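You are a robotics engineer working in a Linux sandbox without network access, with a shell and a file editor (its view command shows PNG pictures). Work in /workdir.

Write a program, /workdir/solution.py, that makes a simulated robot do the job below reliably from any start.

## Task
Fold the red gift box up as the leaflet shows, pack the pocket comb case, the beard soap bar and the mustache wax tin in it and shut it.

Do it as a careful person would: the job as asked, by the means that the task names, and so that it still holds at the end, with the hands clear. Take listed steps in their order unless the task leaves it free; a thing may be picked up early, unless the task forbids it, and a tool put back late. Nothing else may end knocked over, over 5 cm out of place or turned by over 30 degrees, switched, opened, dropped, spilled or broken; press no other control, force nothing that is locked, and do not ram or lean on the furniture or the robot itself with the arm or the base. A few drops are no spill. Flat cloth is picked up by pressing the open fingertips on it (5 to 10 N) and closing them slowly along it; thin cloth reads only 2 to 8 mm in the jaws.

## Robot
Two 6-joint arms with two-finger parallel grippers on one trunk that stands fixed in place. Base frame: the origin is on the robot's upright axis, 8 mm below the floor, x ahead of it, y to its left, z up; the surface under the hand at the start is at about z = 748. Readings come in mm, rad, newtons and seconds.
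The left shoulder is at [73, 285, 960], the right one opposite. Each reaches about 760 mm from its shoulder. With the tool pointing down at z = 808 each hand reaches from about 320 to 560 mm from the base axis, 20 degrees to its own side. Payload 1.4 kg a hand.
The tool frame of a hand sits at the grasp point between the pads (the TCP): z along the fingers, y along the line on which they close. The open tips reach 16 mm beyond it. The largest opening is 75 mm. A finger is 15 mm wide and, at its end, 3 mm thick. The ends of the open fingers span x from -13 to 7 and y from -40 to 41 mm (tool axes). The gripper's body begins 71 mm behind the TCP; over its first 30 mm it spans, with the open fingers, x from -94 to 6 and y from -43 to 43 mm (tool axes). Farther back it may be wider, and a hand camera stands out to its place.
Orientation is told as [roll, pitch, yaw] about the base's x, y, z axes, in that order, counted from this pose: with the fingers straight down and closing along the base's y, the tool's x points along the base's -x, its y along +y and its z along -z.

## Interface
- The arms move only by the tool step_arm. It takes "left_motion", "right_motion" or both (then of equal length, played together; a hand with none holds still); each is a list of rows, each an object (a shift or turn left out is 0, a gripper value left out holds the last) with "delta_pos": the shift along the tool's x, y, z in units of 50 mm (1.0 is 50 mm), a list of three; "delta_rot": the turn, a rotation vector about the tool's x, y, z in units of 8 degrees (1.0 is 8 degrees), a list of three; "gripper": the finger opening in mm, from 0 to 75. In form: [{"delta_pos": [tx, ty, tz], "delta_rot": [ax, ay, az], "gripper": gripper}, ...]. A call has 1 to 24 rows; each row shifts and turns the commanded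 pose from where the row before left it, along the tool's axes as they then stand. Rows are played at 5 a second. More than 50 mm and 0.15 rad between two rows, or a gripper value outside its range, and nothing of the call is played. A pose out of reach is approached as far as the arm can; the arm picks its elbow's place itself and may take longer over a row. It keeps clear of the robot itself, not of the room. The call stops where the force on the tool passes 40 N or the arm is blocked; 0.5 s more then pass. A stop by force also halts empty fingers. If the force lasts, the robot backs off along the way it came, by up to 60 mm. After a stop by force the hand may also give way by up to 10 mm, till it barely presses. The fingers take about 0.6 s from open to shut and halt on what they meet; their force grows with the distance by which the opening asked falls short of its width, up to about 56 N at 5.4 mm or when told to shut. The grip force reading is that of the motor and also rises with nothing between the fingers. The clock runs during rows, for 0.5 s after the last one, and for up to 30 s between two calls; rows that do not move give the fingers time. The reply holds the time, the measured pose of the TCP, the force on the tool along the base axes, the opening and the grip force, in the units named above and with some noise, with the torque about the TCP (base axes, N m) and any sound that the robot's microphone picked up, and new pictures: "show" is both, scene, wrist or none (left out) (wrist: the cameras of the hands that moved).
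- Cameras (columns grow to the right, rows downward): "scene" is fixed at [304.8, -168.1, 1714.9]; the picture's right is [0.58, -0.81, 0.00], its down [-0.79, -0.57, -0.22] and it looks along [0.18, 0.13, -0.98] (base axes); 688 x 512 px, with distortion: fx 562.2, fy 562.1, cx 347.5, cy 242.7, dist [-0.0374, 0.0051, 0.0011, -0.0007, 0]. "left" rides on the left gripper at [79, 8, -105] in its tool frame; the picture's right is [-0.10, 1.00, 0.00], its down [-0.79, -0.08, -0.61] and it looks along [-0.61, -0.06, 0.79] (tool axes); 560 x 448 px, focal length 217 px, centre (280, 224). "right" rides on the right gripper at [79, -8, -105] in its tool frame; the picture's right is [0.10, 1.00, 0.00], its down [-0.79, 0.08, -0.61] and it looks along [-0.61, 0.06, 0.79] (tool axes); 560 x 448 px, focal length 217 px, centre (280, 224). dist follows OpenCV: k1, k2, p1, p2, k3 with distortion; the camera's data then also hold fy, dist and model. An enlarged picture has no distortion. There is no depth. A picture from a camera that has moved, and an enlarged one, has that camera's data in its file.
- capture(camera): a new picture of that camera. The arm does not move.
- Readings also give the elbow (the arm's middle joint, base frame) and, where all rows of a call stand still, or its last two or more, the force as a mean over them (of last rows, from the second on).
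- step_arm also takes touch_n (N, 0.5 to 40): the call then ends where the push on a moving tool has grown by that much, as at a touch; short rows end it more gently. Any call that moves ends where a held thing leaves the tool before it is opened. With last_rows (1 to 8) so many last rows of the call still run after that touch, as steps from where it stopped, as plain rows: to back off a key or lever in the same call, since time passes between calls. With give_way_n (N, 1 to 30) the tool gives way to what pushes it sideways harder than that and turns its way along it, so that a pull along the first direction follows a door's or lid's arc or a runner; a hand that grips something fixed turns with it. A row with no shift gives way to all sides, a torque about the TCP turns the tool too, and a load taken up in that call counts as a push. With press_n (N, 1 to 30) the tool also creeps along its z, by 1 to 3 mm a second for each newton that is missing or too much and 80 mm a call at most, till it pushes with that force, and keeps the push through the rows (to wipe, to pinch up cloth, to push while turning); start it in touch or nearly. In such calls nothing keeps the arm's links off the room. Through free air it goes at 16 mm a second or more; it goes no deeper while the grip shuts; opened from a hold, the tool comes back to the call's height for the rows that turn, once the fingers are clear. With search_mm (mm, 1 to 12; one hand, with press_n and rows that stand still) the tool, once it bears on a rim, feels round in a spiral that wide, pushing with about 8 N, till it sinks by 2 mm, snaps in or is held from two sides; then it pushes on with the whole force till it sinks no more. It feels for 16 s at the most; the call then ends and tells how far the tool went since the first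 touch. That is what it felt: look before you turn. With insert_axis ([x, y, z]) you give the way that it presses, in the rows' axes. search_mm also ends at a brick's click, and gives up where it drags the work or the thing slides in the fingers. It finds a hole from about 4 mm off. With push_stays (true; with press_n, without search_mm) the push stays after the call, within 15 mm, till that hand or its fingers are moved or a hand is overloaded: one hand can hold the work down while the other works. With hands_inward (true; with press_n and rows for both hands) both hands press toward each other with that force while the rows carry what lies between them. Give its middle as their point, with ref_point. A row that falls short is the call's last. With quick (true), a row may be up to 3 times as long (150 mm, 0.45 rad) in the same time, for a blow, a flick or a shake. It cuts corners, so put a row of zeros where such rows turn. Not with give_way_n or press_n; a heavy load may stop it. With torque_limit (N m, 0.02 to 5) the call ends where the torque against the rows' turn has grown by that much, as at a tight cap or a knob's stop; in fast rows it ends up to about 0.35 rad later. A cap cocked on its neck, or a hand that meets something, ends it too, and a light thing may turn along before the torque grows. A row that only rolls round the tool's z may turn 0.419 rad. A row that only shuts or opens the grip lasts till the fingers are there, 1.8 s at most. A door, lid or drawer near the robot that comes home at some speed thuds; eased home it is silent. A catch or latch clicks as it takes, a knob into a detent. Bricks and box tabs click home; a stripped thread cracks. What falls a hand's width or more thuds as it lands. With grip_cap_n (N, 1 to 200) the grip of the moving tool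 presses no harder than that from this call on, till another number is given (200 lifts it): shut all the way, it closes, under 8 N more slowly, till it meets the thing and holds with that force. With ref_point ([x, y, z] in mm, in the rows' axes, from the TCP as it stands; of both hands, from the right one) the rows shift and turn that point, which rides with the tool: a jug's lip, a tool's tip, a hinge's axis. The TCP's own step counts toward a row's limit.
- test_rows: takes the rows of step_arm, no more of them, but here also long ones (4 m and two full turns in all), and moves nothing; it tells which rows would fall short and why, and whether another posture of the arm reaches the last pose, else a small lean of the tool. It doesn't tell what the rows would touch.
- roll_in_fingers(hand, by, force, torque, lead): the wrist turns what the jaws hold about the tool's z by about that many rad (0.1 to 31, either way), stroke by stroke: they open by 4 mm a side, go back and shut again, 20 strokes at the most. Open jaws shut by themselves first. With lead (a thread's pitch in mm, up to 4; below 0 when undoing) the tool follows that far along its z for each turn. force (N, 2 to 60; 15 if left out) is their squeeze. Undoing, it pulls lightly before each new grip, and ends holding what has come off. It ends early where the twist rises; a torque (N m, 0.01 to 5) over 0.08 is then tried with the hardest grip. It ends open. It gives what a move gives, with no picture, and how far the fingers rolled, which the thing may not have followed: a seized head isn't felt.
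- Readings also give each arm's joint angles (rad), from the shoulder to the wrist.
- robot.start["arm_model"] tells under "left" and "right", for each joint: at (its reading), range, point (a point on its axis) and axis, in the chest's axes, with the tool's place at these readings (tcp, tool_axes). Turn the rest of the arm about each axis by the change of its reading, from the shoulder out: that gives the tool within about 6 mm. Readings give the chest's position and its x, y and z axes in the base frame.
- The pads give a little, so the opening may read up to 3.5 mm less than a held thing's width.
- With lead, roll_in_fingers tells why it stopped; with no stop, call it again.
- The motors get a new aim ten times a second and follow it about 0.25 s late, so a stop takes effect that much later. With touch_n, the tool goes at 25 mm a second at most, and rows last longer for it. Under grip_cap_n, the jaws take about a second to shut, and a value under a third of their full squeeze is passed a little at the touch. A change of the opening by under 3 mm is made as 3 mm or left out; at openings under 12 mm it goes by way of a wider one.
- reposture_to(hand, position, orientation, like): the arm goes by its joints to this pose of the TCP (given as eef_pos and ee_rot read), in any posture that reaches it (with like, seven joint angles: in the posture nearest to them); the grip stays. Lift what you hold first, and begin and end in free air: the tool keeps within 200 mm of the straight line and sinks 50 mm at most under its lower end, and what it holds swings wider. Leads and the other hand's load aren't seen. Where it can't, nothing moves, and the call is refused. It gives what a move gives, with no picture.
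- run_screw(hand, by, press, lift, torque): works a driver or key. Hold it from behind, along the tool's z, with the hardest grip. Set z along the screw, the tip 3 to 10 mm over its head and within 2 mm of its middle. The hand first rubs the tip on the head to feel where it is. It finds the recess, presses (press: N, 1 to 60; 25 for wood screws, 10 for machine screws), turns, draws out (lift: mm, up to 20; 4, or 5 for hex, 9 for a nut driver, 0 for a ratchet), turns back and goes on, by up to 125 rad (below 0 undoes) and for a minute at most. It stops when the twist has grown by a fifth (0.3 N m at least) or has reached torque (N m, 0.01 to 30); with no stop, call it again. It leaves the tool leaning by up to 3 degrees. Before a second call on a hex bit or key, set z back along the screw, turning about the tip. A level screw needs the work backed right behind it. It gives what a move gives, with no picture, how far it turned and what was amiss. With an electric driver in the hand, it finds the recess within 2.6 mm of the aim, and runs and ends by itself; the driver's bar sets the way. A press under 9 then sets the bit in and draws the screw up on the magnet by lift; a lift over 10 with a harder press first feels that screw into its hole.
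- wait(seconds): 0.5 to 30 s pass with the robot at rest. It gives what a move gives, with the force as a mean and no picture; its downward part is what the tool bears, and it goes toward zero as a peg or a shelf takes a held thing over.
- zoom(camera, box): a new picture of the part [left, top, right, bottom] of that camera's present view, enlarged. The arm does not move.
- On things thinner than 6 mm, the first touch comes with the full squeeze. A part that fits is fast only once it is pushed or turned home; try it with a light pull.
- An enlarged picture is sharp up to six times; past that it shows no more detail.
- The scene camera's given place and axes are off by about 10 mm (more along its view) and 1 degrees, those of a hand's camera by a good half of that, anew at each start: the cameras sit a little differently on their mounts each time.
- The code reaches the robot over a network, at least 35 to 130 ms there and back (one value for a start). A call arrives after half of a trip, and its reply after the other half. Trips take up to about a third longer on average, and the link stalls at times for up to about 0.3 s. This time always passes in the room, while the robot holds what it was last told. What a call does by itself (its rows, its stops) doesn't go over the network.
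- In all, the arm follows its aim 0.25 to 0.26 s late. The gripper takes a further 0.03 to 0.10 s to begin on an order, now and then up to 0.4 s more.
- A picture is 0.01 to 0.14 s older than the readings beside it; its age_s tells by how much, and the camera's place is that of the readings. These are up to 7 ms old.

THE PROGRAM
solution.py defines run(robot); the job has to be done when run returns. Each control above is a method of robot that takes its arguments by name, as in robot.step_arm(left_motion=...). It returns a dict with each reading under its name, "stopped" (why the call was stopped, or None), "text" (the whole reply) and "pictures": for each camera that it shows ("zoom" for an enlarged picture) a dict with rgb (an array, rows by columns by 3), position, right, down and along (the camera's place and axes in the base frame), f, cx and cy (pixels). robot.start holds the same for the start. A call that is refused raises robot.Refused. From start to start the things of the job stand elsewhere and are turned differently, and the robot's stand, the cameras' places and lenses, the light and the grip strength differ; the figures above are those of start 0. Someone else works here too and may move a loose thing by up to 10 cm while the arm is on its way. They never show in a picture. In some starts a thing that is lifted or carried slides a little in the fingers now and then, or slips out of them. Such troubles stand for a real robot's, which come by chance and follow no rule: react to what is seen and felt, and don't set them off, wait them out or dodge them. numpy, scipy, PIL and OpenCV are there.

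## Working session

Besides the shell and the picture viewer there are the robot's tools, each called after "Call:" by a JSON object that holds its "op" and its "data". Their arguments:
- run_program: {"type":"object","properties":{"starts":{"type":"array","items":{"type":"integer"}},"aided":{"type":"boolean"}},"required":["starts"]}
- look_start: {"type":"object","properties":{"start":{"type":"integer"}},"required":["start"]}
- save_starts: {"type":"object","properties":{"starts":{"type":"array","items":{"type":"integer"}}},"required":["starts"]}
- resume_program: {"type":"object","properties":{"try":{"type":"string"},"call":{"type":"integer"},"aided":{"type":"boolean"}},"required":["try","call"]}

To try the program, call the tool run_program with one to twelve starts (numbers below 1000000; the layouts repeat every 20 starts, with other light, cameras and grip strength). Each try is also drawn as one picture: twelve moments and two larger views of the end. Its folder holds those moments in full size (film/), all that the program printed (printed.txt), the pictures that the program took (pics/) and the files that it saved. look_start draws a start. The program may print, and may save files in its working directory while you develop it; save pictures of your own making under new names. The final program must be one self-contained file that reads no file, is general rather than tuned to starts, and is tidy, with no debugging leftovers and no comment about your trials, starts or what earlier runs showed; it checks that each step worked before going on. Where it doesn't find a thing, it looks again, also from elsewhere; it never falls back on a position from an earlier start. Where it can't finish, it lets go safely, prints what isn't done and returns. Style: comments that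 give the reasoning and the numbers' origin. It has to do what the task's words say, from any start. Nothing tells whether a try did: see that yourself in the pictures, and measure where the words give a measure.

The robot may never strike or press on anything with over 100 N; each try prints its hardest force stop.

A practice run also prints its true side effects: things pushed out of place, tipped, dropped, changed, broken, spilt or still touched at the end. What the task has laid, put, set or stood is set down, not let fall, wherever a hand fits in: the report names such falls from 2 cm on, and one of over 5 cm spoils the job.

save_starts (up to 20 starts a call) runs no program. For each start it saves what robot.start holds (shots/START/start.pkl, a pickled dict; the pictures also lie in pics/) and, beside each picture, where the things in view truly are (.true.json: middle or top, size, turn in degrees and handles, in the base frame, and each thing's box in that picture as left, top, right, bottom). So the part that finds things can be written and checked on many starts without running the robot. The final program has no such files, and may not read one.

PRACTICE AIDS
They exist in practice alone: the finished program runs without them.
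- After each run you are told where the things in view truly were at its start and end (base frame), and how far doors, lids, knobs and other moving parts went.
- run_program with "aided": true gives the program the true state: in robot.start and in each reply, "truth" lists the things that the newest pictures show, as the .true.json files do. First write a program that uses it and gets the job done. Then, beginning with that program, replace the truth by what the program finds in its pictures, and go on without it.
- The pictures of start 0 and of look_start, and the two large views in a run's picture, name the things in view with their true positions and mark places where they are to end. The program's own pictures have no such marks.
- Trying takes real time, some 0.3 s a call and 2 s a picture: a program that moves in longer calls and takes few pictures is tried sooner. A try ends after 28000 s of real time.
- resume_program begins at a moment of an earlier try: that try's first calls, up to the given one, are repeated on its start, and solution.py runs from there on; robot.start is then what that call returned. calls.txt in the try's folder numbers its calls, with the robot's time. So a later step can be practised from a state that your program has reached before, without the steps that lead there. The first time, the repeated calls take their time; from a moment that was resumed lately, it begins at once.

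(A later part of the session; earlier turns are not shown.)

```bash
cd /workdir/src; cat p1_base.py p2_arm.py p3_box.py
```

```text
"""Fold the red mailer box from its flat blank, pack three things in it and shut it.

The order is the leaflet's: long walls up, ears in, side walls up and rolled over the ears,
then (with the things inside) the lid's wings and tuck flap, and the lid.

Three facts shape the method:
 * Card springs back, so every crease is bent well past its final angle and held there.
 * The box is light and slides at under 1 N, so one hand holds it while the other folds.
 * The arms are soft and misread their own pose, so they are first calibrated against the
   blank, and forces are made by aiming beyond the contact by what the joints will give.

After each step the hands draw back, the fold angles are measured in three cameras, and the
step is repeated if it fell short.  Units are mm, degrees and newtons; joint angles are in rad.
"""
import re
from collections import namedtuple
from contextlib import suppress
from functools import lru_cache

import cv2
import numpy as np
from numpy.linalg import inv, norm
from scipy.optimize import least_squares
from scipy.spatial import ConvexHull, cKDTree
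from scipy.spatial.transform import Rotation

HANDS = ('left', 'right')
OTHER = {'left': 'right', 'right': 'left'}


class Trouble(Exception):
    """A step did not go as planned and may be tried again."""


class Failure(Exception):
    """The job cannot be finished."""


# ---------------------------------------------------------------------------- geometry

def rotv(vector):
    """Rotation matrix of a rotation vector (rad)."""
    return cv2.Rodrigues(np.array(vector, float))[0]


def logr(R):
    """Rotation vector (rad) of a rotation matrix."""
    sine = np.array([R[2, 1] - R[1, 2], R[0, 2] - R[2, 0], R[1, 0] - R[0, 1]]) / 2
    cosine = (np.trace(R) - 1) / 2
    if cosine < -.99:
        return Rotation.from_matrix(R).as_rotvec()
    return sine / np.sinc(np.arctan2(norm(sine), cosine) / np.pi)


def rx(angle):
    return rotv([np.radians(angle), 0, 0])


def ry(angle):
    return rotv([0, np.radians(angle), 0])


def rz(angle):
    return rotv([0, 0, np.radians(angle)])


def cos_sin(angle):
    return np.cos(np.radians(angle)), np.sin(np.radians(angle))


def unit(v):
    return v / (norm(v, axis=-1, keepdims=True) + 1e-9)


def pose(R=np.eye(3), p=(0, 0, 0)):
    T = np.eye(4)
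    T[:3, :3], T[:3, 3] = R, p
    return T


def shift(x, y, z):
    return pose(p=(x, y, z))


def level(x, y, z, yaw):
    return pose(rz(yaw), (x, y, z))


def yaw_of(T):
    return np.degrees(np.arctan2(T[1, 0], T[0, 0]))


def apply(T, points):
    return np.asarray(points, float) @ T[:3, :3].T + T[:3, 3]


def nudge(T, step):
    """T moved along and turned about its own axes by step = (3 x mm, 3 x degrees)."""
    return T @ pose(rotv(np.radians(step[3:])), step[:3])


def apart(A, B):
    """Distance (mm) and angle (rad) between two poses."""
    return norm(B[:3, 3] - A[:3, 3]), norm(logr(A[:3, :3].T @ B[:3, :3]))


def alike(A, B, distance, angle):
    return np.less(apart(A, B), (distance, angle)).all()


def between(A, B, part):
    turn = logr(A[:3, :3].T @ B[:3, :3])
    return pose(A[:3, :3] @ rotv(part * turn), A[:3, 3] + part * (B[:3, 3] - A[:3, 3]))


def within(outline, point):
    """How far a point lies inside an outline; below 0 outside it."""
    return cv2.pointPolygonTest(np.float32(outline), (float(point[0]), float(point[1])), True)


def nearest_rotation(M):
    u, _, vt = np.linalg.svd(M)
    return u @ vt


# ---------------------------------------------------------------------------- the arms

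DOWN = np.diag([-1., 1., -1.])      # the tool's axes at zero roll, pitch and yaw
TIP = shift(-1, 0, 15.5)            # from the TCP to the middle of the fingertips
MOTORS = [0, 1, 3, 4, 5, 6]         # the third of the seven joint readings is always zero

# What kind of joints these are, from the shoulder to the wrist.
STIFFNESS = np.array([80, 80, 80, 10, 10, 10.])         # of the servos, N m / rad
LAG = np.radians([.2, .8, .6, .42, .4, .38])            # friction: a motor stops short by this
SAG = np.radians([0, .05, .14, .4, .45, 0])             # bending behind the motor, per N m
HANG = np.radians([0, 0, 0, .1, .12, .15])              # slack taken up by gravity
PLAY = np.radians([.18, .06, .04, .04, .04, .02])       # slack taken up by the last motion
MASSES = (1.47, .98, .47, .4, .6)                       # kg: upper arm to gripper

Waypoint = namedtuple('Waypoint', 'q force jaws')       # joints, push on the world, opening


def read_pose(reply, hand):
    R = Rotation.from_euler('xyz', reply[hand + '_ee_rot']).as_matrix()
    return pose(R @ DOWN, reply[hand + '_eef_pos'])


class Chain:
    """The nominal kinematics of one arm, by which the robot reads and commands its tool."""

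    def __init__(self, model, chest):
        self.home = np.array(model['at'])[MOTORS]
        self.limits = np.array(model['range'])[MOTORS]
        self.points = np.array(model['point'])[MOTORS] + chest
        self.axes = unit(np.array(model['axis'])[MOTORS])
        self.tool = pose(nearest_rotation(np.transpose(model['tool_axes'])), model['tcp'] + chest)

    def frames(self, q):
        """The tool's pose, its Jacobian and a point on each joint's axis."""
        R, p, axes, points = np.eye(3), np.zeros(3), [], []
        for axis, point, angle in zip(self.axes, self.points, q - self.home):
            axes.append(R @ axis)
            points.append(R @ point + p)
            R = R @ rotv(axis * angle)
            p = points[-1] - R @ point
        T, axes, points = pose(R, p) @ self.tool, np.array(axes), np.array(points)
        return T, np.vstack([np.cross(axes, T[:3, 3] - points).T, axes.T]), points

    def forward(self, q):
        return self.frames(q)[0]

    def inverse(self, T, q, limits=None):
        """Joint angles near q that give the pose T.  At a joint's limit, the place is kept before the turn."""
        low, high = (self.limits if limits is None else limits).T
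        weight = np.array([6, 6, 6, 200, 200, 200.])
        for _ in range(60):
            now, J, _ = self.frames(q)
            miss = weight * np.r_[T[:3, 3] - now[:3, 3], logr(T[:3, :3] @ now[:3, :3].T)]
            J = J * weight[:, None]
            step = np.linalg.solve(J.T @ J + 100 * np.eye(6), J.T @ miss)
            J[:, np.where(step < 0, q <= low, q >= high)] = 0
            step = np.linalg.solve(J.T @ J + 100 * np.eye(6), J.T @ miss)
            if norm(step) < 2e-5:
                break
            q = np.clip(q + step * min(1, .4 / np.abs(step).max()), low, high)
        return q


class Arm:
    """One arm as it really is: where its fingertips are, and what to command to put them there."""

    def __init__(self, hand, start):
        self.hand = hand
        self.chain = Chain(start['arm_model'][hand], np.round(start['chest position']))
        self.offsets, self.base = np.zeros(6), np.eye(4)    # errors that the calibration finds
        self.mount = self.nominal_mount = None              # the hand camera, seen from the tip
        self.way = np.zeros(6)                              # the way each joint last moved, -1..1
        # Command minus reading, per joint, as a linear function of traits(); learnt in free air.
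        self.lead = np.c_[np.zeros((6, 2)), LAG]
        self.lead_cov = np.tile(np.diag(np.radians([.5, .05, .12]) ** 2), (6, 1, 1))
        self.read(start)
        self.first_load = self.gravity(self.q)
        self.rest()

    def read(self, reply):
        self.reading = read_pose(reply, self.hand)
        # The pose is read more finely than the joints, so the joints are taken from it.
        self.q = self.chain.inverse(self.reading, np.array(reply[self.hand + '_joint angles'])[MOTORS])
        self.width = reply[self.hand + '_gripper_width']

    def rest(self):
        """Take the measured state for the commanded one, as the robot does after a stop."""
        self.command, self.sent_jaws = self.reading, self.width
        self.goal = Waypoint(self.q, np.zeros(3), float(np.clip(self.width, 0, 75)))

    def gravity(self, q):
        T, J, points = self.chain.frames(q)
        centres = np.vstack([(points[1:5] + points[2:6]) / 2, apply(T, (-40, 0, -90))])
        torque = np.zeros(6)
        for n, (centre, mass) in enumerate(zip(centres, MASSES), 2):
            lever = centre - points[:n]
            torque[:n] += 9.81e-3 * mass * (J[4, :n] * lever[:, 0] - J[3, :n] * lever[:, 1])
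        return torque

    def flex(self, q):
        load = self.gravity(q)
        return SAG * load + HANG * np.tanh(load / .05) - PLAY * self.way

    def traits(self, q):
        return np.c_[np.ones(6), (self.gravity(q) - self.first_load) * [1, 1, 1, 8, 8, 0], self.way]

    def learn(self, before):
        """Kalman update of self.lead for the joints that have just moved freely."""
        traits = self.traits(self.q)
        surprise = self.chain.inverse(self.command, self.q) - self.q - (traits * self.lead).sum(1)
        for j, (f, cov) in enumerate(zip(traits, self.lead_cov)):
            if abs(self.q[j] - before[j]) > .012 and .9 < abs(self.way[j]) < 1.1:
                cov[0, 0] += np.radians(.05) ** 2
                gain = cov @ f / (f @ cov @ f + np.radians(.2) ** 2)
                self.lead[j] += gain * surprise[j]
                cov -= np.outer(gain, f @ cov)

    def tip(self, q=None):
        """True pose of the fingertips at the joint readings q (the present ones by default)."""
        q = self.q if q is None else q
        return self.base @ self.chain.forward(q + self.offsets + self.flex(q)) @ TIP

    def hides(self, q, camera, points):
        """The share of the points that the arm would hide from a camera; it is about 100 mm thick."""
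        T, _, joints = self.chain.frames(q)
        beads = np.linspace(joints, [*joints[1:], T[:3, 3]], 8).reshape(-1, 1, 3) - camera[:3, 3]
        return (norm(np.cross(beads, unit(points - camera[:3, 3])), axis=2) < 50).any(0).mean()

    def error(self):
        return (self.tip() - self.tip(self.goal.q))[:3, 3]

    def solve(self, T, near=None):
        """Joint readings at which the fingertips truly have the pose T."""
        near = self.chain.home * [1, 1, 1, 1, 1, 0] if near is None else near
        limits = self.chain.limits + self.offsets[:, None] + [.03, -.03]
        tool = inv(self.base) @ T @ inv(TIP)
        q = self.chain.inverse(tool, near + self.offsets, limits)
        if not alike(self.chain.forward(q), tool, 1.5, .1):
            raise Trouble(f'the {self.hand} hand cannot reach {np.round(T[:3, 3])}')
        return q - self.offsets - self.flex(q - self.offsets)

    def line(self, targets, step, turn):
        """Waypoints along straight lines through the (pose, force, jaws) targets."""
        path, (q, force, jaws), A = [], self.goal, self.tip(self.goal.q)
        for B, end_force, end_jaws in targets:
            end_jaws = jaws if end_jaws is None else end_jaws
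            length, angle = apart(A, B)
            count = int(np.ceil(max(1, length / step, angle / turn, norm(end_force - force) / 3.01)))
            for part in np.arange(1, count + 1) / count:
                q = self.solve(between(A, B, part), q)
                path.append(Waypoint(q, force + part * (end_force - force), jaws + part * (end_jaws - jaws)))
            A, force, jaws = B, end_force, end_jaws
        return path

    def arc(self, T, jaws):
        """Waypoints to the pose T that are straight in the joints, for large turns in free air."""
        end, count = self.solve(T), 1
        while True:
            joints = np.linspace(self.goal.q, end, count + 1)
            poses = [self.chain.forward(q) for q in joints]
            if all(alike(A, B, 38, .115) for A, B in zip(poses, poses[1:])):
                return [Waypoint(q, np.zeros(3), self.goal.jaws if jaws is None else jaws) for q in joints[1:]]
            count += 1 + count // 3

    def row(self, point, last):
        """The step_arm row that leads to a waypoint.  The joints are springs, so a force is made
        by commanding each of them past its place by the torque it needs over its stiffness."""
        change = point.q - self.goal.q
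        self.way = self.way + (np.sign(change) - self.way) * np.minimum(1, np.abs(change) / .004)
        self.goal = point
        T, J, _ = self.chain.frames(point.q + self.offsets)
        force = self.base[:3, :3].T @ point.force
        give = J.T @ np.r_[force, np.cross(TIP[2, 3] * T[:3, 2], force)] / 1000 / STIFFNESS
        T = self.chain.forward(point.q + (self.traits(point.q) * self.lead).sum(1) + give)
        length, angle = apart(self.command, T)
        T = between(self.command, T, 1 / max(1, length / 49, angle / .147))     # a row's limits
        delta, self.command = inv(self.command) @ T, T
        row = {'delta_pos': (delta[:3, 3] / 50).tolist(),
               'delta_rot': (logr(delta[:3, :3]) / np.radians(8)).tolist()}
        # The gripper does not make changes of under 3 mm well, so small ones are saved up.
        if abs(point.jaws - self.sent_jaws) >= 3 or (last and point.jaws != self.sent_jaws):
            self.sent_jaws = point.jaws
            row['gripper'] = float(np.clip(point.jaws, 0, 75))
        return row


class Rig:
    """Both arms: plays waypoints on the robot and deals with its stops."""

    def __init__(self, robot):
        self.robot = robot
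        self.arms = {hand: Arm(hand, robot.start) for hand in HANDS}
        self.clicks = 0             # tabs heard clicking home
        self.carrying = None        # the held thing's name, and the aim at which it was picked up

    def call(self, control, **arguments):
        try:
            reply = getattr(self.robot, control)(**arguments)
        except self.robot.Refused as refusal:
            raise Failure(f'the robot refused a call: {refusal}') from None
        for arm in self.arms.values():
            if arm.hand + '_eef_pos' in reply:
                arm.read(reply)
        self.clicks += ''.join(re.findall(r'heard:.*', reply.get('text', ''))).count('click')
        return reply

    def wait(self, seconds):
        self.call('wait', seconds=seconds)

    def play(self, paths, **options):
        """Play waypoints for one or both hands together; the shorter path waits at its end."""
        paths = {hand: path or [self.arms[hand].goal] for hand, path in paths.items()}
        done, total = 0, max(map(len, paths.values()))
        while done < total:
            numbers = range(done, min(total, done + 24))
            rows = {hand + '_motion': [self.arms[hand].row(path[min(n, len(path) - 1)], n >= len(path) - 1)
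                                       for n in numbers] for hand, path in paths.items()}
            reply = self.call('step_arm', **rows, **options)
            stop = reply['stopped']
            if stop and 'held thing' in stop and not self.carrying:
                # A flap sliding out from between the fingers ends the call too; that is harmless.
                for hand, arm in self.arms.items():
                    arm.command, arm.sent_jaws = arm.reading, arm.width
                    paths.setdefault(hand, [arm.goal])
                row = re.search(r'in row (\d+)', reply['text'])
                done += int(row[1]) if row else len(numbers)
                total = max(total, done + 1)
            elif stop or 'out of reach' in reply['text']:
                for hand, arm in self.arms.items():
                    if stop or f'{hand} hand out of reach' in reply['text']:
                        arm.rest()
                raise Trouble(stop or 'a pose was out of reach')
            else:
                done += len(numbers)
        return reply

    def settle(self, hands):
        """Creep up to within 1 mm of the goal by leaning on the joints that friction holds back."""
        for _ in range(4):
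            hands = [hand for hand in hands if norm(self.arms[hand].error()) > 1]
            if not hands:
                return
            for arm in map(self.arms.get, hands):
                short = arm.goal.q - arm.q
                way = np.where(arm.way * np.sign(short) > .5, arm.way + .7 * short / arm.lead[:, 2], .8 * np.sign(short))
                arm.way = np.where(np.abs(short) < np.radians([.1, .15, .15, .2, .2, .4]), arm.way, np.clip(way, -3, 3))
            self.play({hand: [] for hand in hands})


# ---------------------------------------------------------------------------- the box
# Box frame: origin under the middle of the base, u to the right, v toward the lid, z up.
# The die cut is measured from enlarged pictures of the flat blank; the card is 2 mm thick.
# Only the right half is given.  A fold angle is 0 when flat and 90 in the finished box.

def symmetric(half):
    return half + [(-u, v) for u, v in half[::-1]]


Panel = namedtuple('Panel', 'parent hinge axis outline')
EAR = [(86, 58), (133.5, 58), (137.4, 62), (137.4, 96.3), (112.5, 110.3), (86, 112)]
WING = [(86.6, 116.8), (95.9, 120.9), (104.2, 127.1), (113, 136.6), (121.5, 148.5), (129.5, 162.1),
        (129.5, 201), (80, 218.6)]
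TUCK = [(75.7, 223.7), (75.7, 253.5), (74.1, 261.9), (69.2, 269.2), (62.2, 273.9), (53.8, 275.6)]
PANELS = {
    'base': Panel(None, None, None, symmetric([(88.3, -56), (88.3, 56)])),
    'front': Panel('base', (0, -56), (-1, 0), symmetric([(3, -103), (7.6, -105.8), (10.8, -113.4),
                                                         (86, -113.4), (86, -56)])),
    'back': Panel('base', (0, 56), (1, 0), symmetric([(86, 56), (86, 114.3)])),
    'lid': Panel('back', (0, 114.3), (1, 0), symmetric([(80, 114.3), (80, 223.7)])),
    'tuck': Panel('lid', (0, 223.7), (1, 0), symmetric(TUCK)),
    'front_ear': Panel('front', (86, 0), (0, -1), [(u, -v) for u, v in EAR[::-1]]),
    'back_ear': Panel('back', (86, 0), (0, -1), EAR),
    'outer': Panel('base', (88.3, 0), (0, -1), [(88.3, -56.7), (146.4, -56.7), (146.4, 56.7), (88.3, 56.7)]),
    'top': Panel('outer', (146.4, 0), (0, -1), [(146.4, -53.7), (151, -53.5), (151, 53.5), (146.4, 53.7)]),
    'inner': Panel('top', (151, 0), (0, -1), [(151, -53.5), (206.8, -50.7), (206.8, 50.7), (151, 53.5)]),
    'wing': Panel('lid', (80, 0), (0, -1), [(80, 116)] + WING),
}
MIDDLE = ('base', 'front', 'back', 'lid', 'tuck')       # the other panels come in pairs
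OUTLINE = np.array(symmetric(
    [(10.8, -113.4), (86, -113.4)] + PANELS['front_ear'].outline[:-1]
    + [(133.5, -56.7), (146.4, -56.7), (146.4, -53.7), (206.8, -50.7), (206.8, 50.7), (146.4, 53.7),
       (146.4, 56.7), (133.5, 56.7)] + EAR[1:] + WING + [(80, 223.7)] + TUCK))


def crease(side, name):
    """The key under which the fold angle of a panel on that side is kept."""
    return name if name in MIDDLE else f'{side} {name}'


@lru_cache(256)
def hinge(name, angle):
    R, pivot = rotv(np.array([*PANELS[name].axis, 0]) * np.radians(angle)), np.array([*PANELS[name].hinge, 1.])
    return pose(R, pivot - R @ pivot)


def panel(name, **angles):
    """The pose that takes points of a right-hand panel from the flat blank to the folded box."""
    parent = PANELS[name].parent
    return panel(parent, **angles) @ hinge(name, angles.get(name, 0)) if parent else np.eye(4)


SHEETS = [(side, name) for name in PANELS for side in HANDS if side == 'right' or name not in MIDDLE]
CREASES = [crease(*sheet) for sheet in SHEETS[1:]]
CORNERS = [np.array([(u, v, 1) for u, v in PANELS[name].outline]) for _, name in SHEETS]


def sheet_poses(folds):
    """The poses of all panels, left and right, for these fold angles."""
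    angles = {side: {name: folds.get(crease(side, name), 0) for name in PANELS} for side in HANDS}
    return np.array([MIRROR[side] @ panel(name, **angles[side]) for side, name in SHEETS])


def sprung_back(angle):
    """What this card keeps of a bend that was held for six seconds or more."""
    return min(angle - 13.5, .65 * angle - 5)


# ---------------------------------------------------------------------------- hand poses
# Every motion is written for the right hand on the right side of the box, in the box frame.
# The left hand makes the mirror image of it.

Aim = namedtuple('Aim', 'pose force jaws')
MIRROR = {'left': np.diag([-1., 1, 1, 1]), 'right': np.eye(4)}
SWAP_FINGERS = {'left': np.diag([1., -1, 1, 1]), 'right': np.eye(4)}


def facing(camera, lean=0, toward=None):
    """Fingers down with the camera at that azimuth (0 outward, 270 toward the robot); then the
    hand leans over toward an azimuth, by default the camera's."""
    c, s = cos_sin(camera if toward is None else toward)
    return rotv(np.radians(lean) * np.array([-s, c, 0])) @ rz(camera + 180) @ DOWN


def abreast(lean, rock=0, yaw=0):
    """Jaws closing along u; the hand rocks toward the robot and then leans outward."""
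    return rz(yaw) @ ry(lean) @ rx(rock) @ facing(270)


def aim(point, R, force=(0, 0, 0), jaws=None, spot=(0, 0, 0)):
    """Put a spot of the hand (tool axes, from between the fingertips) on a point."""
    return Aim(pose(R, np.subtract(point, R @ spot)), np.array(force, float), jaws)


def beside(target, u=0, v=0, z=0):
    """The same aim some way off, pressing on nothing."""
    return Aim(shift(u, v, z) @ target.pose, np.zeros(3), target.jaws)


def astride(z, lean, width, jaws=None, down=0):
    """Jaws over a side wall, the outer fingertip on it at the height z."""
    return aim((89.5, -5, z), abreast(lean, 33), (0, 0, -down), width if jaws is None else jaws, (0, -width / 2, 0))


def finger_points():
    """Points on one shut finger.  It is a wedge, straight on the camera's side (x = 7)."""
    depth, back, thickness = [0, 30, 57, 73], [-6, -33, -57, -90], [3, 10, 21, 29]
    return np.array([(x, y, -d) for d in range(0, 74, 3) for y in (d / 24, np.interp(d, depth, thickness))
                     for x in np.linspace(np.interp(d, depth, back), 7, 12)])


FINGER = finger_points()
FINGERS = np.vstack([FINGER, FINGER * (1, -1, 1)])


def against(name, angles, point, R, gap=0, push=0, fingers=FINGERS):
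    """Shut fingers on the outside of a folded panel, their tip over a point of the blank.
    With a gap they hover that far off; without one they may push."""
    T, outline = panel(name, **angles), np.float32(PANELS[name].outline)
    local = fingers @ (T[:3, :3].T @ R).T + (*point, 0)
    depth = max(z for u, v, z in local.tolist() if cv2.pointPolygonTest(outline, (u, v), False) >= 0)
    return aim(apply(T, (*point, -depth - gap)), R, T[:3, 2] * push * (gap == 0), 0)


# ---------------------------------------------------------------------------- the things
# berth: the pose in which a thing first touches the base, in its hand's half of the box frame.
# The comb case ends along the front wall, the soap and the tin side by side behind it; that
# leaves room for the lid's flaps.  leans: how the hand may lean when it grips, the best first.

Thing = namedtuple('Thing', 'hand colour size round leans berth')
THINGS = {
    'comb case': Thing('right', 'tan', (105, 34, 16), False, (10, 0, 20, 30, 40),
                       aim((12, -19, 2), rx(10), spot=(0, -17, 0)).pose),
    'soap bar': Thing('right', 'green', (72, 46, 19), False, (10, 0, 20, 30),
                      aim((28, 3, 2), rx(18), spot=(0, -23, 0)).pose),
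    'wax tin': Thing('left', 'black', (51, 51, 18), True, (37,),
                     aim((14, 19, 2), ry(-13) @ rz(270), spot=(0, -25, 0)).pose),
}


def thing_outline(name):
    """Points round the foot of a thing, in its own frame."""
    thing = THINGS[name]
    ring = np.array([(*cos_sin(angle), 0) for angle in np.arange(0, 360, 22.5)])
    if not thing.round:
        ring /= np.abs(ring).max(1, keepdims=True)
    return ring * thing.size / 2
```

```bash
cd /workdir/src; cat p4a_see.py p4b_measure.py p4c_things.py
```

```text
# ---------------------------------------------------------------------------- seeing

def camera_pose(picture):
    axes = np.column_stack([picture['right'], picture['down'], picture['along']])
    return pose(nearest_rotation(axes), picture['position'])


class View:
    """A picture without distortion, and the best known pose T of its camera."""

    def __init__(self, picture, T):
        self.T, self.focal = T, picture['f']
        self.centre = np.array([picture['cx'], picture['cy']]) - .5
        self.rgb = cv2.GaussianBlur(np.float32(picture['rgb']), (0, 0), .7)

    def project(self, points, T=None):
        T = self.T if T is None else T
        local = (points - T[:3, 3]) @ T[:3, :3]
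        return self.centre + self.focal * local[..., :2] / np.maximum(local[..., 2:], 1)

    def on_plane(self, pixels, z, T=None):
        T = self.T if T is None else T
        rays = np.c_[(pixels - self.centre) / self.focal, np.ones(len(pixels))] @ T[:3, :3].T
        return T[:3, 3] + rays * ((z - T[2, 3]) / np.minimum(rays[:, 2], -.02))[:, None]

    def colour(self, pixels):
        pixels = np.float32(np.clip(pixels, -9, 9999))
        return cv2.remap(self.rgb, pixels[..., 0], pixels[..., 1], cv2.INTER_LINEAR)

    def plan(self, xs, ys, z):
        """The level z as seen from straight above: a row for each y, a column for each x."""
        return self.colour(self.project(np.stack(np.meshgrid(xs, ys, [z]), -1)[:, :, 0]))


def is_red(rgb):
    return (rgb[..., 0] > 1.7 * rgb[..., 1]) & (rgb[..., 0] > 35)


def white_of(rgb):
    """The colour of the bare table in a picture, which differs from camera to camera."""
    rgb = rgb[::4, ::4].reshape(-1, 3)
    grey = rgb[(rgb.max(1) < 1.5 * rgb.min(1)) & (rgb[:, 1] > 75)]
    return np.median(grey, 0) if len(grey) > 100 else np.array([160., 150, 135])


def rim_points(outline, spacing):
    """Points along the longer sides of an anticlockwise outline, and their outward normals."""
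    points, normals = [], []
    for a, b in zip(outline[:-1], outline[1:]):
        length, along = norm(b - a), unit(b - a)
        if length >= 8:
            for distance in np.linspace(2, length - 2, max(2, int(length / spacing))):
                points.append((*(a + distance * along), 0))
                normals.append((along[1], -along[0], 0))
    return np.array(points), np.array(normals)


RIM, RIM_NORMAL = rim_points(OUTLINE, 4)
PLAIN = (np.abs(RIM[:, 0]) < 206) | (np.abs(np.abs(RIM[:, 1]) - 29.5) > 12)    # not on the four tabs
RIM, RIM_NORMAL = RIM[PLAIN], RIM_NORMAL[PLAIN]


def spot_blank(view, z):
    """Rough pose of the flat blank: its outline is tried at every place and turn before the robot."""
    xs, ys = np.arange(-120, 881, 5.), np.arange(-600, 601, 5.)
    plan = view.plan(xs, ys, z)
    red = is_red(plan)
    if not red.any():
        return None
    # Red speaks for the blank and bright table against it; dark things may just hide it.
    votes = np.float32(red) - (~red & (plan[..., 1] > .8 * np.median(plan[red, 0])))
    best, found = 1000, None        # the whole blank has about 3900 cells
    for yaw in range(-180, 180, 5):
        shape = np.zeros((121, 121), 'f')
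        cv2.fillPoly(shape, [np.int32(np.round(OUTLINE @ rz(yaw)[:2, :2].T / 5 + 60))], 1)
        match = cv2.matchTemplate(votes, 2 * shape - cv2.dilate(shape, np.ones((7, 7))), cv2.TM_CCORR)
        _, score, _, (i, j) = cv2.minMaxLoc(match)
        if score > best:
            best, found = score, level(xs[i + 60], ys[j + 60], z, yaw)
    return found


def red_to_table(view, pixels, normals, reach):
    """Where red card gives way to bright table along each normal, and whether it does."""
    steps = np.arange(-reach - 3, reach + 3.01, .5)
    rgb = view.colour(pixels[:, None] + normals[:, None] * steps[None, :, None])
    inside, outside, green = rgb[:, :-10], rgb[:, 10:], rgb[..., 1]
    fits = is_red(inside) & (outside[..., 0] < 1.45 * outside[..., 1]) & (outside[..., 1] > .7 * inside[..., 0])
    score = (green[:, 6:-4] - green[:, 4:-6]) * fits / (1 + (steps[5:-5] / reach) ** 2)
    best = score.argmax(1)
    rise = np.maximum(np.diff(np.take_along_axis(green, best[:, None] + np.arange(11), 1)), 0) ** 2
    fine = (rise * (np.arange(10) * .5 + .25)).sum(1) / (rise.sum(1) + 1e-6)
    # Blur lets the brighter side eat 0.38 pixels into the darker one.
    return pixels + normals * (steps[best] + fine + .38)[:, None], score.max(1) > 4


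def locate_camera(view, blank, reaches=(25, 20, 14, 8, 4, 3)):
    """Correct view.T so that the flat blank's rim is where the picture shows it.
    Gives the covariance of the result, or None if the rim does not fit."""
    for reach in reaches:
        rim = RIM.copy()
        faces_camera = ((apply(inv(blank), view.T[:3, 3]) - RIM) * RIM_NORMAL).sum(1) > 0
        rim[:, 2] = np.where(faces_camera, 0, 1.6)      # the card's lower or upper edge shows
        pixels = view.project(apply(blank, rim))
        along = unit(view.project(apply(blank, rim + RIM_NORMAL @ rz(90).T)) - pixels)
        out = view.project(apply(blank, rim + RIM_NORMAL)) - pixels
        out = unit(out - along * (out * along).sum(1)[:, None])
        seen, good = red_to_table(view, pixels, out, reach)
        if good.sum() < 50:
            return None
        points, seen, out = apply(blank, rim[good]), seen[good], out[good]

        def misfit(step):
            return np.r_[((view.project(points, nudge(view.T, step)) - seen) * out).sum(1), step * .01 * reach]

        fit = least_squares(misfit, np.zeros(6), loss='cauchy', f_scale=reach / 6)
        view.T = nudge(view.T, fit.x)
    return inv(fit.jac.T @ fit.jac) / 4 if (np.abs(fit.fun[:-6]) < .7).mean() > .8 else None


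def red_rim(view):
    """Pixels where the largest red patch meets the table, and their outward normals."""
    red = cv2.morphologyEx(np.uint8(is_red(view.rgb)), cv2.MORPH_CLOSE, np.ones((3, 3)))
    contours = cv2.findContours(red, cv2.RETR_EXTERNAL, cv2.CHAIN_APPROX_NONE)[0]
    if not contours:
        return np.zeros((0, 2)), np.zeros((0, 2))
    contour = np.float64(max(contours, key=cv2.contourArea)[:, 0])
    some = slice(0, None, max(3, len(contour) // 260))
    normals = unit(np.roll(contour, -4, 0) - np.roll(contour, 4, 0))[some, ::-1] * (-1, 1)
    pixels, good = red_to_table(view, contour[some], normals, 2)
    return pixels[good], normals[good]


class Calibration:
    """Finds one arm's errors from pictures of the flat blank taken by its hand camera:
    six joint offsets, the camera's place and turn on the hand, the shoulder's shift and tilt."""

    SPREAD = np.array([1, 1, 1, 4, 4, 4, 6, 6, 6, 1, 1, 1, 25, 25, 15, 1.5, 1.5])   # likely sizes

    def __init__(self, arm, blank):
        self.arm, self.blank = arm, blank
        self.errors, self.joints, self.views, self.rims = np.zeros(17), [], [], []

    def add(self, picture):
        self.arm.nominal_mount = inv(self.arm.reading @ TIP) @ camera_pose(picture)
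        self.joints.append(self.arm.q + self.arm.flex(self.arm.q))
        self.views.append(View(picture, None))
        self.rims.append(red_rim(self.views[-1]))

    def unpack(self, errors):
        shoulder = self.arm.chain.points[0]
        base = nudge(shift(*shoulder), np.r_[errors[12:], 0]) @ shift(*-shoulder)
        return np.radians(errors[:6]), base, nudge(self.arm.nominal_mount, errors[6:12])

    def cameras(self, errors):
        offsets, base, mount = self.unpack(errors)
        return [base @ self.arm.chain.forward(q + offsets) @ TIP @ mount for q in self.joints]

    def rough(self, scales):
        """Pair each seen rim point with the nearest like point of the outline, ever more strictly."""
        to_blank = inv(self.blank)
        for scale in scales:
            weight = 10 + 2 * scale
            tree, pairs = cKDTree(np.c_[RIM, RIM_NORMAL * weight]), []
            for T, view, (pixels, normals) in zip(self.cameras(self.errors), self.views, self.rims):
                T = to_blank @ T
                points = view.on_plane(pixels, 1, T)
                out = unit(np.cross(view.on_plane(pixels + normals[:, ::-1] * (1, -1), 1, T) - points, (0, 0, 1)))
                distance, index = tree.query(np.c_[points, out * weight])
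                pixel_size = np.abs(((view.on_plane(pixels + normals, 1, T) - points) * out).sum(1))
                near = distance < 10 + 4 * scale
                pairs.append((view, pixels[near], index[near], scale * (.5 + .5 * pixel_size[near])))

            def misfit(errors):
                return np.concatenate([((view.on_plane(pixels, 1, to_blank @ T) - RIM[i]) * RIM_NORMAL[i]).sum(1) / size
                                       for T, (view, pixels, i, size) in zip(self.cameras(errors), pairs)])

            miss = misfit(self.errors)
            J = np.column_stack([(misfit(self.errors + step) - miss) / 1e-3 for step in 1e-3 * np.eye(17)])
            trust = .3 / (1 + miss ** 2)
            self.errors = self.errors - np.linalg.solve(J.T * trust @ J + np.diag(self.SPREAD ** -2),
                                                        J.T @ (trust * miss) + self.errors / self.SPREAD ** 2)
        self.arm.offsets, self.arm.base, self.arm.mount = self.unpack(self.errors)

    def fine(self):
        """Locate the camera in each picture and fit the errors to those poses.  True if they agree."""
        weights = []
        for T, view in zip(self.cameras(self.errors), self.views):
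            view.T = T
            cov = locate_camera(view, self.blank, (6, 4, 3))
            unmodelled = np.diag([.4, .4, .4, .1, .1, .1]) ** 2
            weights.append(np.zeros((6, 6)) if cov is None else inv(np.linalg.cholesky(cov + unmodelled)))

        def misfit(errors):
            gaps = [inv(view.T) @ T for T, view in zip(self.cameras(errors), self.views)]
            rows = [w @ np.r_[gap[:3, 3], np.degrees(logr(gap[:3, :3]))] for w, gap in zip(weights, gaps)]
            return np.r_[np.ravel(rows), errors / self.SPREAD]

        fit = least_squares(misfit, self.errors, loss='soft_l1', f_scale=2)
        self.errors = fit.x
        self.arm.offsets, self.arm.base, self.arm.mount = self.unpack(self.errors)
        return sum(w.any() and norm(miss) < 6 for w, miss in zip(weights, fit.fun[:-17].reshape(-1, 6))) >= 7


def find_leaflet(view, blank):
    """Pose of the foot of the leaflet's stand (x along it, y away from the robot), or None.
    The leaflet's lowest row is two drawings in the card's own red, 200 mm apart."""
    xs, ys = np.arange(440, 900, 3.), np.arange(-560, 560, 3.)
    plan = view.plan(xs, ys, blank[2, 3] + 38)
    card = np.median(view.colour(view.project(apply(blank, .7 * RIM))[None])[0], 0)
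    red = np.uint8((plan[..., 0] > plan[..., 1] * (card[0] / card[1]) ** .6) & (plan[..., 0] > 35))
    hidden = view.on_plane(view.project(apply(blank, RIM + 4 * RIM_NORMAL)), blank[2, 3] + 38)
    cv2.fillPoly(red, [np.int32((hidden[:, :2] - (xs[0], ys[0])) / 3)], 0)
    _, _, stats, centres = cv2.connectedComponentsWithStats(cv2.morphologyEx(red, cv2.MORPH_CLOSE, np.ones((3, 3))))
    spots = (xs[0], ys[0]) + 3 * centres
    rays = np.insert(spots, 2, blank[2, 3] + 38, 1) - view.T[:3, 3]
    areas = 9 * stats[:, 4] * rays[:, 2] / (rays @ (-.87, 0, .5))       # on the leaning board
    spots = spots[(2200 < areas) & (areas < 11000)]
    pairs = [(a, b) for a in spots for b in spots if a[1] - b[1] > 160 and norm(a - b) < 225]
    if not pairs:
        return None
    a, b = min(pairs, key=lambda pair: pair[0][0] + pair[1][0])
    return level(*(a + b) / 2, blank[2, 3], np.degrees(np.arctan2(*(b - a)[::-1]))) @ shift(0, -24, 0)


def leaflet_room(leaflet, points):
    """How far the points keep from the leaflet, a board 420 mm wide that leans back by 30 degrees."""
    if leaflet is None:
        return np.inf
    along, ahead, up = apply(inv(leaflet), points).T
    return np.maximum(.55 * up - ahead, np.abs(along) - 212).min()


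def find_table(views, blank):
    """The outline of as much of the table top as the views show.  The blank may hang over its edge."""
    xs, ys, cells = np.arange(100, 700, 5.), np.arange(-620, 620, 5.), []
    for view in views:
        plan = view.plan(xs, ys, blank[2, 3])
        ratio = plan / white_of(plan)
        table = np.uint8((ratio.min(2) > .72) & (ratio.max(2) < 1.15 * ratio.min(2)))
        table = cv2.morphologyEx(table, cv2.MORPH_OPEN, np.ones((5, 5)))
        cells += [patch for patch in cv2.findContours(table, cv2.RETR_EXTERNAL, cv2.CHAIN_APPROX_SIMPLE)[0]
                  if cv2.contourArea(patch) > 1500]
    if not cells:
        raise Failure('the table cannot be made out')
    return (xs[0], ys[0]) + 5 * cv2.convexHull(np.vstack(cells))[:, 0]


# ---------------------------------------------------------------------------- measuring the folds

def chart_blank():
    """A map of the blank's panels (1 mm cells, u and v + 300), and points along the edges of each:
    their place, outward normal and panel, and the panel beyond if the edge is a crease."""
    chart, edges = np.full((600, 600), -1, np.int32), []
    for kind, part in enumerate(PANELS.values()):
        cv2.fillPoly(chart, [np.int32(np.add(part.outline, 300))], kind)
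    for index, (side, name) in enumerate(SHEETS):
        outline = PANELS[name].outline
        for point, normal in zip(*rim_points(np.array(outline + outline[:1]), 7)):
            beyond = apply(MIRROR[side], point + 2 * normal)
            joined = [i for i, (its_side, other) in enumerate(SHEETS)
                      if (name == PANELS[other].parent or other == PANELS[name].parent)
                      and within(PANELS[other].outline, apply(MIRROR[its_side], beyond)) > 0]
            edges.append((point, normal, index, joined[0] if joined else -1))
    return chart, *map(np.array, zip(*edges))


CHART, EDGE, EDGE_NORMAL, EDGE_SHEET, EDGE_BEYOND = chart_blank()
KINDS = np.array([list(PANELS).index(name) for _, name in SHEETS])


class Measurement:
    """Fits the model of the box to several views, the scene camera's first.  A state is the box's shift
    and turn, the fold angles, and a shift in pixels for each further view, whose pose is less sure."""

    def __init__(self, views, box):
        self.views, self.box = views, box
        # Table, shadow and the card's own tan cut edges are all much less red than its faces.
        self.redness = [np.maximum(view.rgb[..., 0] - 1.4 * view.rgb[..., 1], 0) for view in views]
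        self.votes = []
        for view in views:
            red, green, _ = np.moveaxis(view.rgb[::2, ::2], -1, 0)
            self.votes.append(np.interp(red / (green + 2), (1.5, 2.3), (-1, .6)) * np.interp(red, (35, 70), (0, 1)))

    def frame(self, state):
        return self.box @ level(*state[:2], 0, state[2])

    def poses(self, state):
        return self.frame(state) @ sheet_poses(dict(zip(CREASES, state[3:])))

    def project(self, number, state, points):
        return self.views[number].project(points) + (state[len(state) - 2 * number:][:2] if number else 0)

    @staticmethod
    def place(poses, sheets, points):
        return np.einsum('nij,nj->ni', poses[sheets, :3, :3], points) + poses[sheets, :3, 3]

    def contours(self, number, state, poses):
        """The points at which the red of a face should end in that view: their panel, place on it,
        pixel and outward normal."""
        to_sheets = inv(poses)[:, :3]
        eye = to_sheets @ self.views[number].T[:, 3]
        inside = eye[:, 2] > 1      # which face of each panel is turned to the camera
        ends = (EDGE_BEYOND < 0) | (inside[EDGE_BEYOND] & ~inside[EDGE_SHEET])
        sheets, normals = EDGE_SHEET[ends], EDGE_NORMAL[ends]
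        local = EDGE[ends] + np.outer(inside[sheets], (0, 0, 2))
        points = self.place(poses, sheets, local)
        # Follow each point's line of sight to the plane of every panel.
        start = to_sheets[:, :, :3] @ points.T + to_sheets[:, :, 3:]
        ray = (eye[:, :, None] - start) / norm(points - self.views[number].T[:3, 3], axis=1)
        way = (1 - start[:, 2]) / (ray[:, 2] + 1e-9)
        u, v = np.int32(np.clip(start[:, :2] + way[:, None] * ray[:, :2], -300, 299) + 300).swapaxes(0, 1)
        hidden = (way > 1.5) & (CHART[v, u] == KINDS[:, None]) & (np.arange(len(SHEETS))[:, None] != sheets)
        pixels, along, out = (self.project(number, state, self.place(poses, sheets, local + offset))
                              for offset in (0, normals @ rz(90).T, normals))
        along, out = along - pixels, out - pixels
        shown = (~hidden.any(0) & (norm(along, axis=1) > .3)
                 & (pixels > 8).all(1) & (pixels < np.subtract(self.redness[number].shape[::-1], 8)).all(1))
        across = unit(along[:, ::-1] * (1, -1))
        across *= np.sign((across * out).sum(1))[:, None]
        return sheets[shown], local[shown], pixels[shown], across[shown]

    def falls(self, number, pixels, normals, reach, spacing, shaded=0):
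        """How sharply the red falls off near each pixel (0 to 1), and how far along its normal.
        Where a shaded face stands before a lit one the red rises instead; that counts by `shaded`."""
        steps, span = np.arange(-reach - 2, reach + 2.01, spacing), int(2 / spacing)
        spots = np.float32(pixels[:, None] + normals[:, None] * steps[None, :, None])
        red = cv2.remap(self.redness[number], spots[..., 0], spots[..., 1], cv2.INTER_LINEAR)
        before, after = red[:, :-2 * span], red[:, 2 * span:]
        rise = shaded * (after - before) / (after + 20) * (red[:, :1] > 20)
        fall = np.maximum((before - after) / (before + 20), rise) / (1 + (steps[span:-span] / reach) ** 2)
        around = fall.argmax(1)[:, None] + np.arange(2 * span + 1)
        slope = np.minimum(np.diff(np.take_along_axis(red, around, 1)), 0) ** 2 + 1e-9
        return fall.max(1), (slope * (steps[around[:, 1:]] - spacing / 2)).sum(1) / slope.sum(1)

    def score(self, state):
        """Red under the model's outline and edges along its contours speak for a state."""
        poses, total = self.poses(state), 0
        corners, ends = np.vstack(list(map(apply, poses, CORNERS))), np.cumsum(list(map(len, CORNERS)))
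        for number, votes in enumerate(self.votes):
            mask = np.zeros(votes.shape, np.uint8)
            for outline in np.split(np.int32(np.clip(self.project(number, state, corners), -2000, 2000) * 4), ends[:-1]):
                cv2.fillPoly(mask, [outline], 1, shift=3)
            total += votes[mask > 0].sum() / 30
            _, _, pixels, normals = self.contours(number, state, poses)
            if len(pixels):
                total += (np.minimum(2.5 * self.falls(number, pixels, normals, 4, 1, .8)[0], 1) - .3).sum()
        return total

    def climb(self, state, axes, steps):
        """Walk uphill along those axes of the state, in ever shorter steps."""
        best = self.score(state)
        for step in steps:
            for axis in axes:
                for sign in 1, -1:
                    while (score := self.score(trial := state + sign * step * axis)) > best:
                        best, state = score, trial
        return state

    def state(self, folds):
        return np.r_[0, 0, 0, [folds[key] for key in CREASES], np.zeros(2 * len(self.views) - 2)]

    def search(self, folds):
        """Find a box that has been moved far, by trying it at every place and turn round about."""
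        state, shifts = self.state(folds), range(-120, 121, 15)
        trials = (np.r_[u, v, turn, state[3:]] for u in shifts for v in shifts for turn in range(-36, 37, 12))
        self.box = self.frame(max(trials, key=self.score))

    def refine(self, state, axes, reach):
        """Least squares between the contours and the edges near them.  Also gives the share of them that fit."""
        poses, matches, count = self.poses(state), [], 0
        for number in range(len(self.views)):
            sheets, local, pixels, normals = self.contours(number, state, poses)
            count += len(pixels)
            if len(pixels):
                fall, offset = self.falls(number, pixels, normals, reach, .5)
                seen, good = pixels + normals * offset[:, None], fall > .2
                matches.append((number, sheets[good], local[good], seen[good], normals[good] / (2 if number else 1)))

        def misfit(trial):
            poses = self.poses(trial)
            return np.concatenate([((self.project(number, trial, self.place(poses, sheets, local)) - seen) * normals).sum(1)
                                   for number, sheets, local, seen, normals in matches] + [(trial - state) / 6])

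        trial = state
        J = np.column_stack([misfit(state + step) - misfit(state - step) for step in axes / 2])
        for _ in range(4):
            miss = misfit(trial)
            trust = 1 / (1 + (4 * miss / reach) ** 2)
            trust[-len(state):] = 1
            trial = trial - np.linalg.solve(J.T * trust @ J, J.T @ (trust * miss)) @ axes
        return trial, (np.abs(miss[:-len(state)]) < 1.2).sum() / max(count, 1)

    def fit(self, folds, expected, locked):
        """The box's pose, its fold angles and the share of its contours that fit.  The search sets out both
        from the last known angles and from the expected ones, and tries each of those creases all round.
        The locked creases, many of them hidden by then, are left as they are."""
        starts = [self.state(folds)] + [self.state({**folds, **expected})] * bool(expected)
        axes = np.eye(len(starts[0]))
        bend = dict(zip(CREASES, axes[3:]))
        free = np.delete(axes, [3 + CREASES.index(key) for key in locked], 0)
        moves = [axes[0], axes[1], axes[2] / 2]
        moves += [bend[key] / lever for key, lever in (('back', 3), ('lid', 2), ('front', 1)) if key not in locked]
        likely = moves + [bend[key] for key in expected]
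        state = max((self.climb(start, likely, (12, 6, 6, 3)) for start in starts), key=self.score)
        for axis in map(bend.get, expected):
            state = max([state] + [state + axis * (angle - state @ axis) for angle in range(-15, 116, 5)], key=self.score)
        state = self.climb(state, moves + list(free[3:]), (3,))
        for reach in 6, 4, 3:
            state, share = self.refine(state, free, reach)
        return self.frame(state), dict(zip(CREASES, state[3:])), share


# ---------------------------------------------------------------------------- finding the things

def has_colour(colour, rgb):
    """Where a picture, divided by the table's colour, is tan, green or black."""
    red, green, blue = np.moveaxis(rgb + .03, -1, 0)
    if colour == 'tan':
        return (green > 1.22 * blue) & (red > 1.08 * green) & (red < 1.7 * green) & (green > .25)
    if colour == 'green':
        return (green > 1.2 * red) & (green > 1.12 * blue)
    return (green < .5) & (red < .5) & (red < 1.55 * green) & (green < 1.25 * red) & (green > .04)


def spot_thing(view, name, z):
    """The few most likely poses of a thing on the level z: patches of its colour, shape and size."""
    thing, xs, ys = THINGS[name], np.arange(60, 810, 3.), np.arange(-690, 690, 3.)
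    coloured = np.uint8(has_colour(thing.colour, view.plan(xs, ys, z + .7 * thing.size[2]) / white_of(view.rgb)))
    coloured = np.float32(cv2.morphologyEx(coloured, cv2.MORPH_CLOSE, np.ones((3, 3))))
    matches = []
    for yaw in range(0, 1 if thing.round else 180, 10):
        shape = np.zeros((49, 49), 'f')
        cv2.fillPoly(shape, [np.int32(np.round((thing_outline(name) @ rz(yaw).T)[:, :2] / 3 + 24))], 1)
        margin = cv2.dilate(shape, np.ones((9, 9))) - cv2.dilate(shape, np.ones((3, 3)))
        matches.append(cv2.matchTemplate(coloured, shape / shape.sum() - margin / margin.sum(), cv2.TM_CCORR))
    match, guesses = np.max(matches, 0), []
    while match.max() > .45 and len(guesses) < 3:
        i, j = cv2.minMaxLoc(match)[3]
        guesses.append(level(xs[i + 24], ys[j + 24], z, 10 * np.argmax([m[j, i] for m in matches])))
        cv2.circle(match, (i, j), 15, 0, -1)
    return guesses


def has_gold_ring(view, place):
    """A thin golden ring of 22 mm radius tells the tin from a shadow, a dark wall or a part of the robot."""
    rays = unit(thing_outline('wax tin'))[:, None] * np.arange(15, 29.1, .5)[:, None] + (0, 0, THINGS['wax tin'].size[2])
    yellow = view.colour(view.project(apply(place, rays))) / white_of(view.rgb) @ (0, 1, -1)
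    ridge = yellow[:, 5:-5] - np.maximum(yellow[:, :-10], yellow[:, 10:])
    return (ridge.max(1) > .025).mean() > .2        # the box's walls may hide much of it


def fit_thing(view, name, guess):
    """The pose near a guess in which the thing's top has its colour and its silhouette covers most of that
    colour, or None if it is not there.  Its sides may be too dark to tell."""
    thing, foot = THINGS[name], thing_outline(name)
    top = foot + (0, 0, thing.size[2])
    whole, rgb = np.vstack([foot, top]), view.rgb / white_of(view.rgb)
    brush = np.ones((int(7 * view.focal / apart(view.T, guess)[0]) | 1,) * 2)       # 7 mm, to paint out the print
    coloured = cv2.morphologyEx(np.uint8(has_colour(thing.colour, rgb)), cv2.MORPH_CLOSE, brush) > 0
    # The tin's side is as black as its top; only the golden print tells them apart.
    gold = (rgb[..., 1] > 1.14 * rgb[..., 2]) & (rgb[..., 1] > .25) & coloured & (thing.colour == 'black')

    def cover(T, points):
        hull = cv2.convexHull(np.int32(np.clip(view.project(apply(T, points)), -2000, 2000) * 8))
        return cv2.fillConvexPoly(np.zeros(gold.shape, np.uint8), hull, 1, shift=3) > 0

    def score(T):
        face = cover(T, top)
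        return coloured[cover(T, whole)].sum() - 2 * (~coloured[face]).sum() + 4 * gold[face].sum()

    place = guess
    for step in 4, 2, 1, .4:
        moves = [level(*(sign * step * axis)) for axis in np.eye(4)[[0, 1] if thing.round else [0, 1, 3]] for sign in (1, -1)]
        while score(trial := max((place @ move for move in moves), key=score)) > score(place):
            place = trial
    face, inside = cover(place, top), cover(place, whole)
    around = (cv2.dilate(np.uint8(inside), brush, iterations=3) > 0) & ~inside
    if not face.any() or not around.any() or coloured[face].mean() < .75 or coloured[around].mean() > .45:
        return None
    return place if thing.colour != 'black' or has_gold_ring(view, place) else None
```

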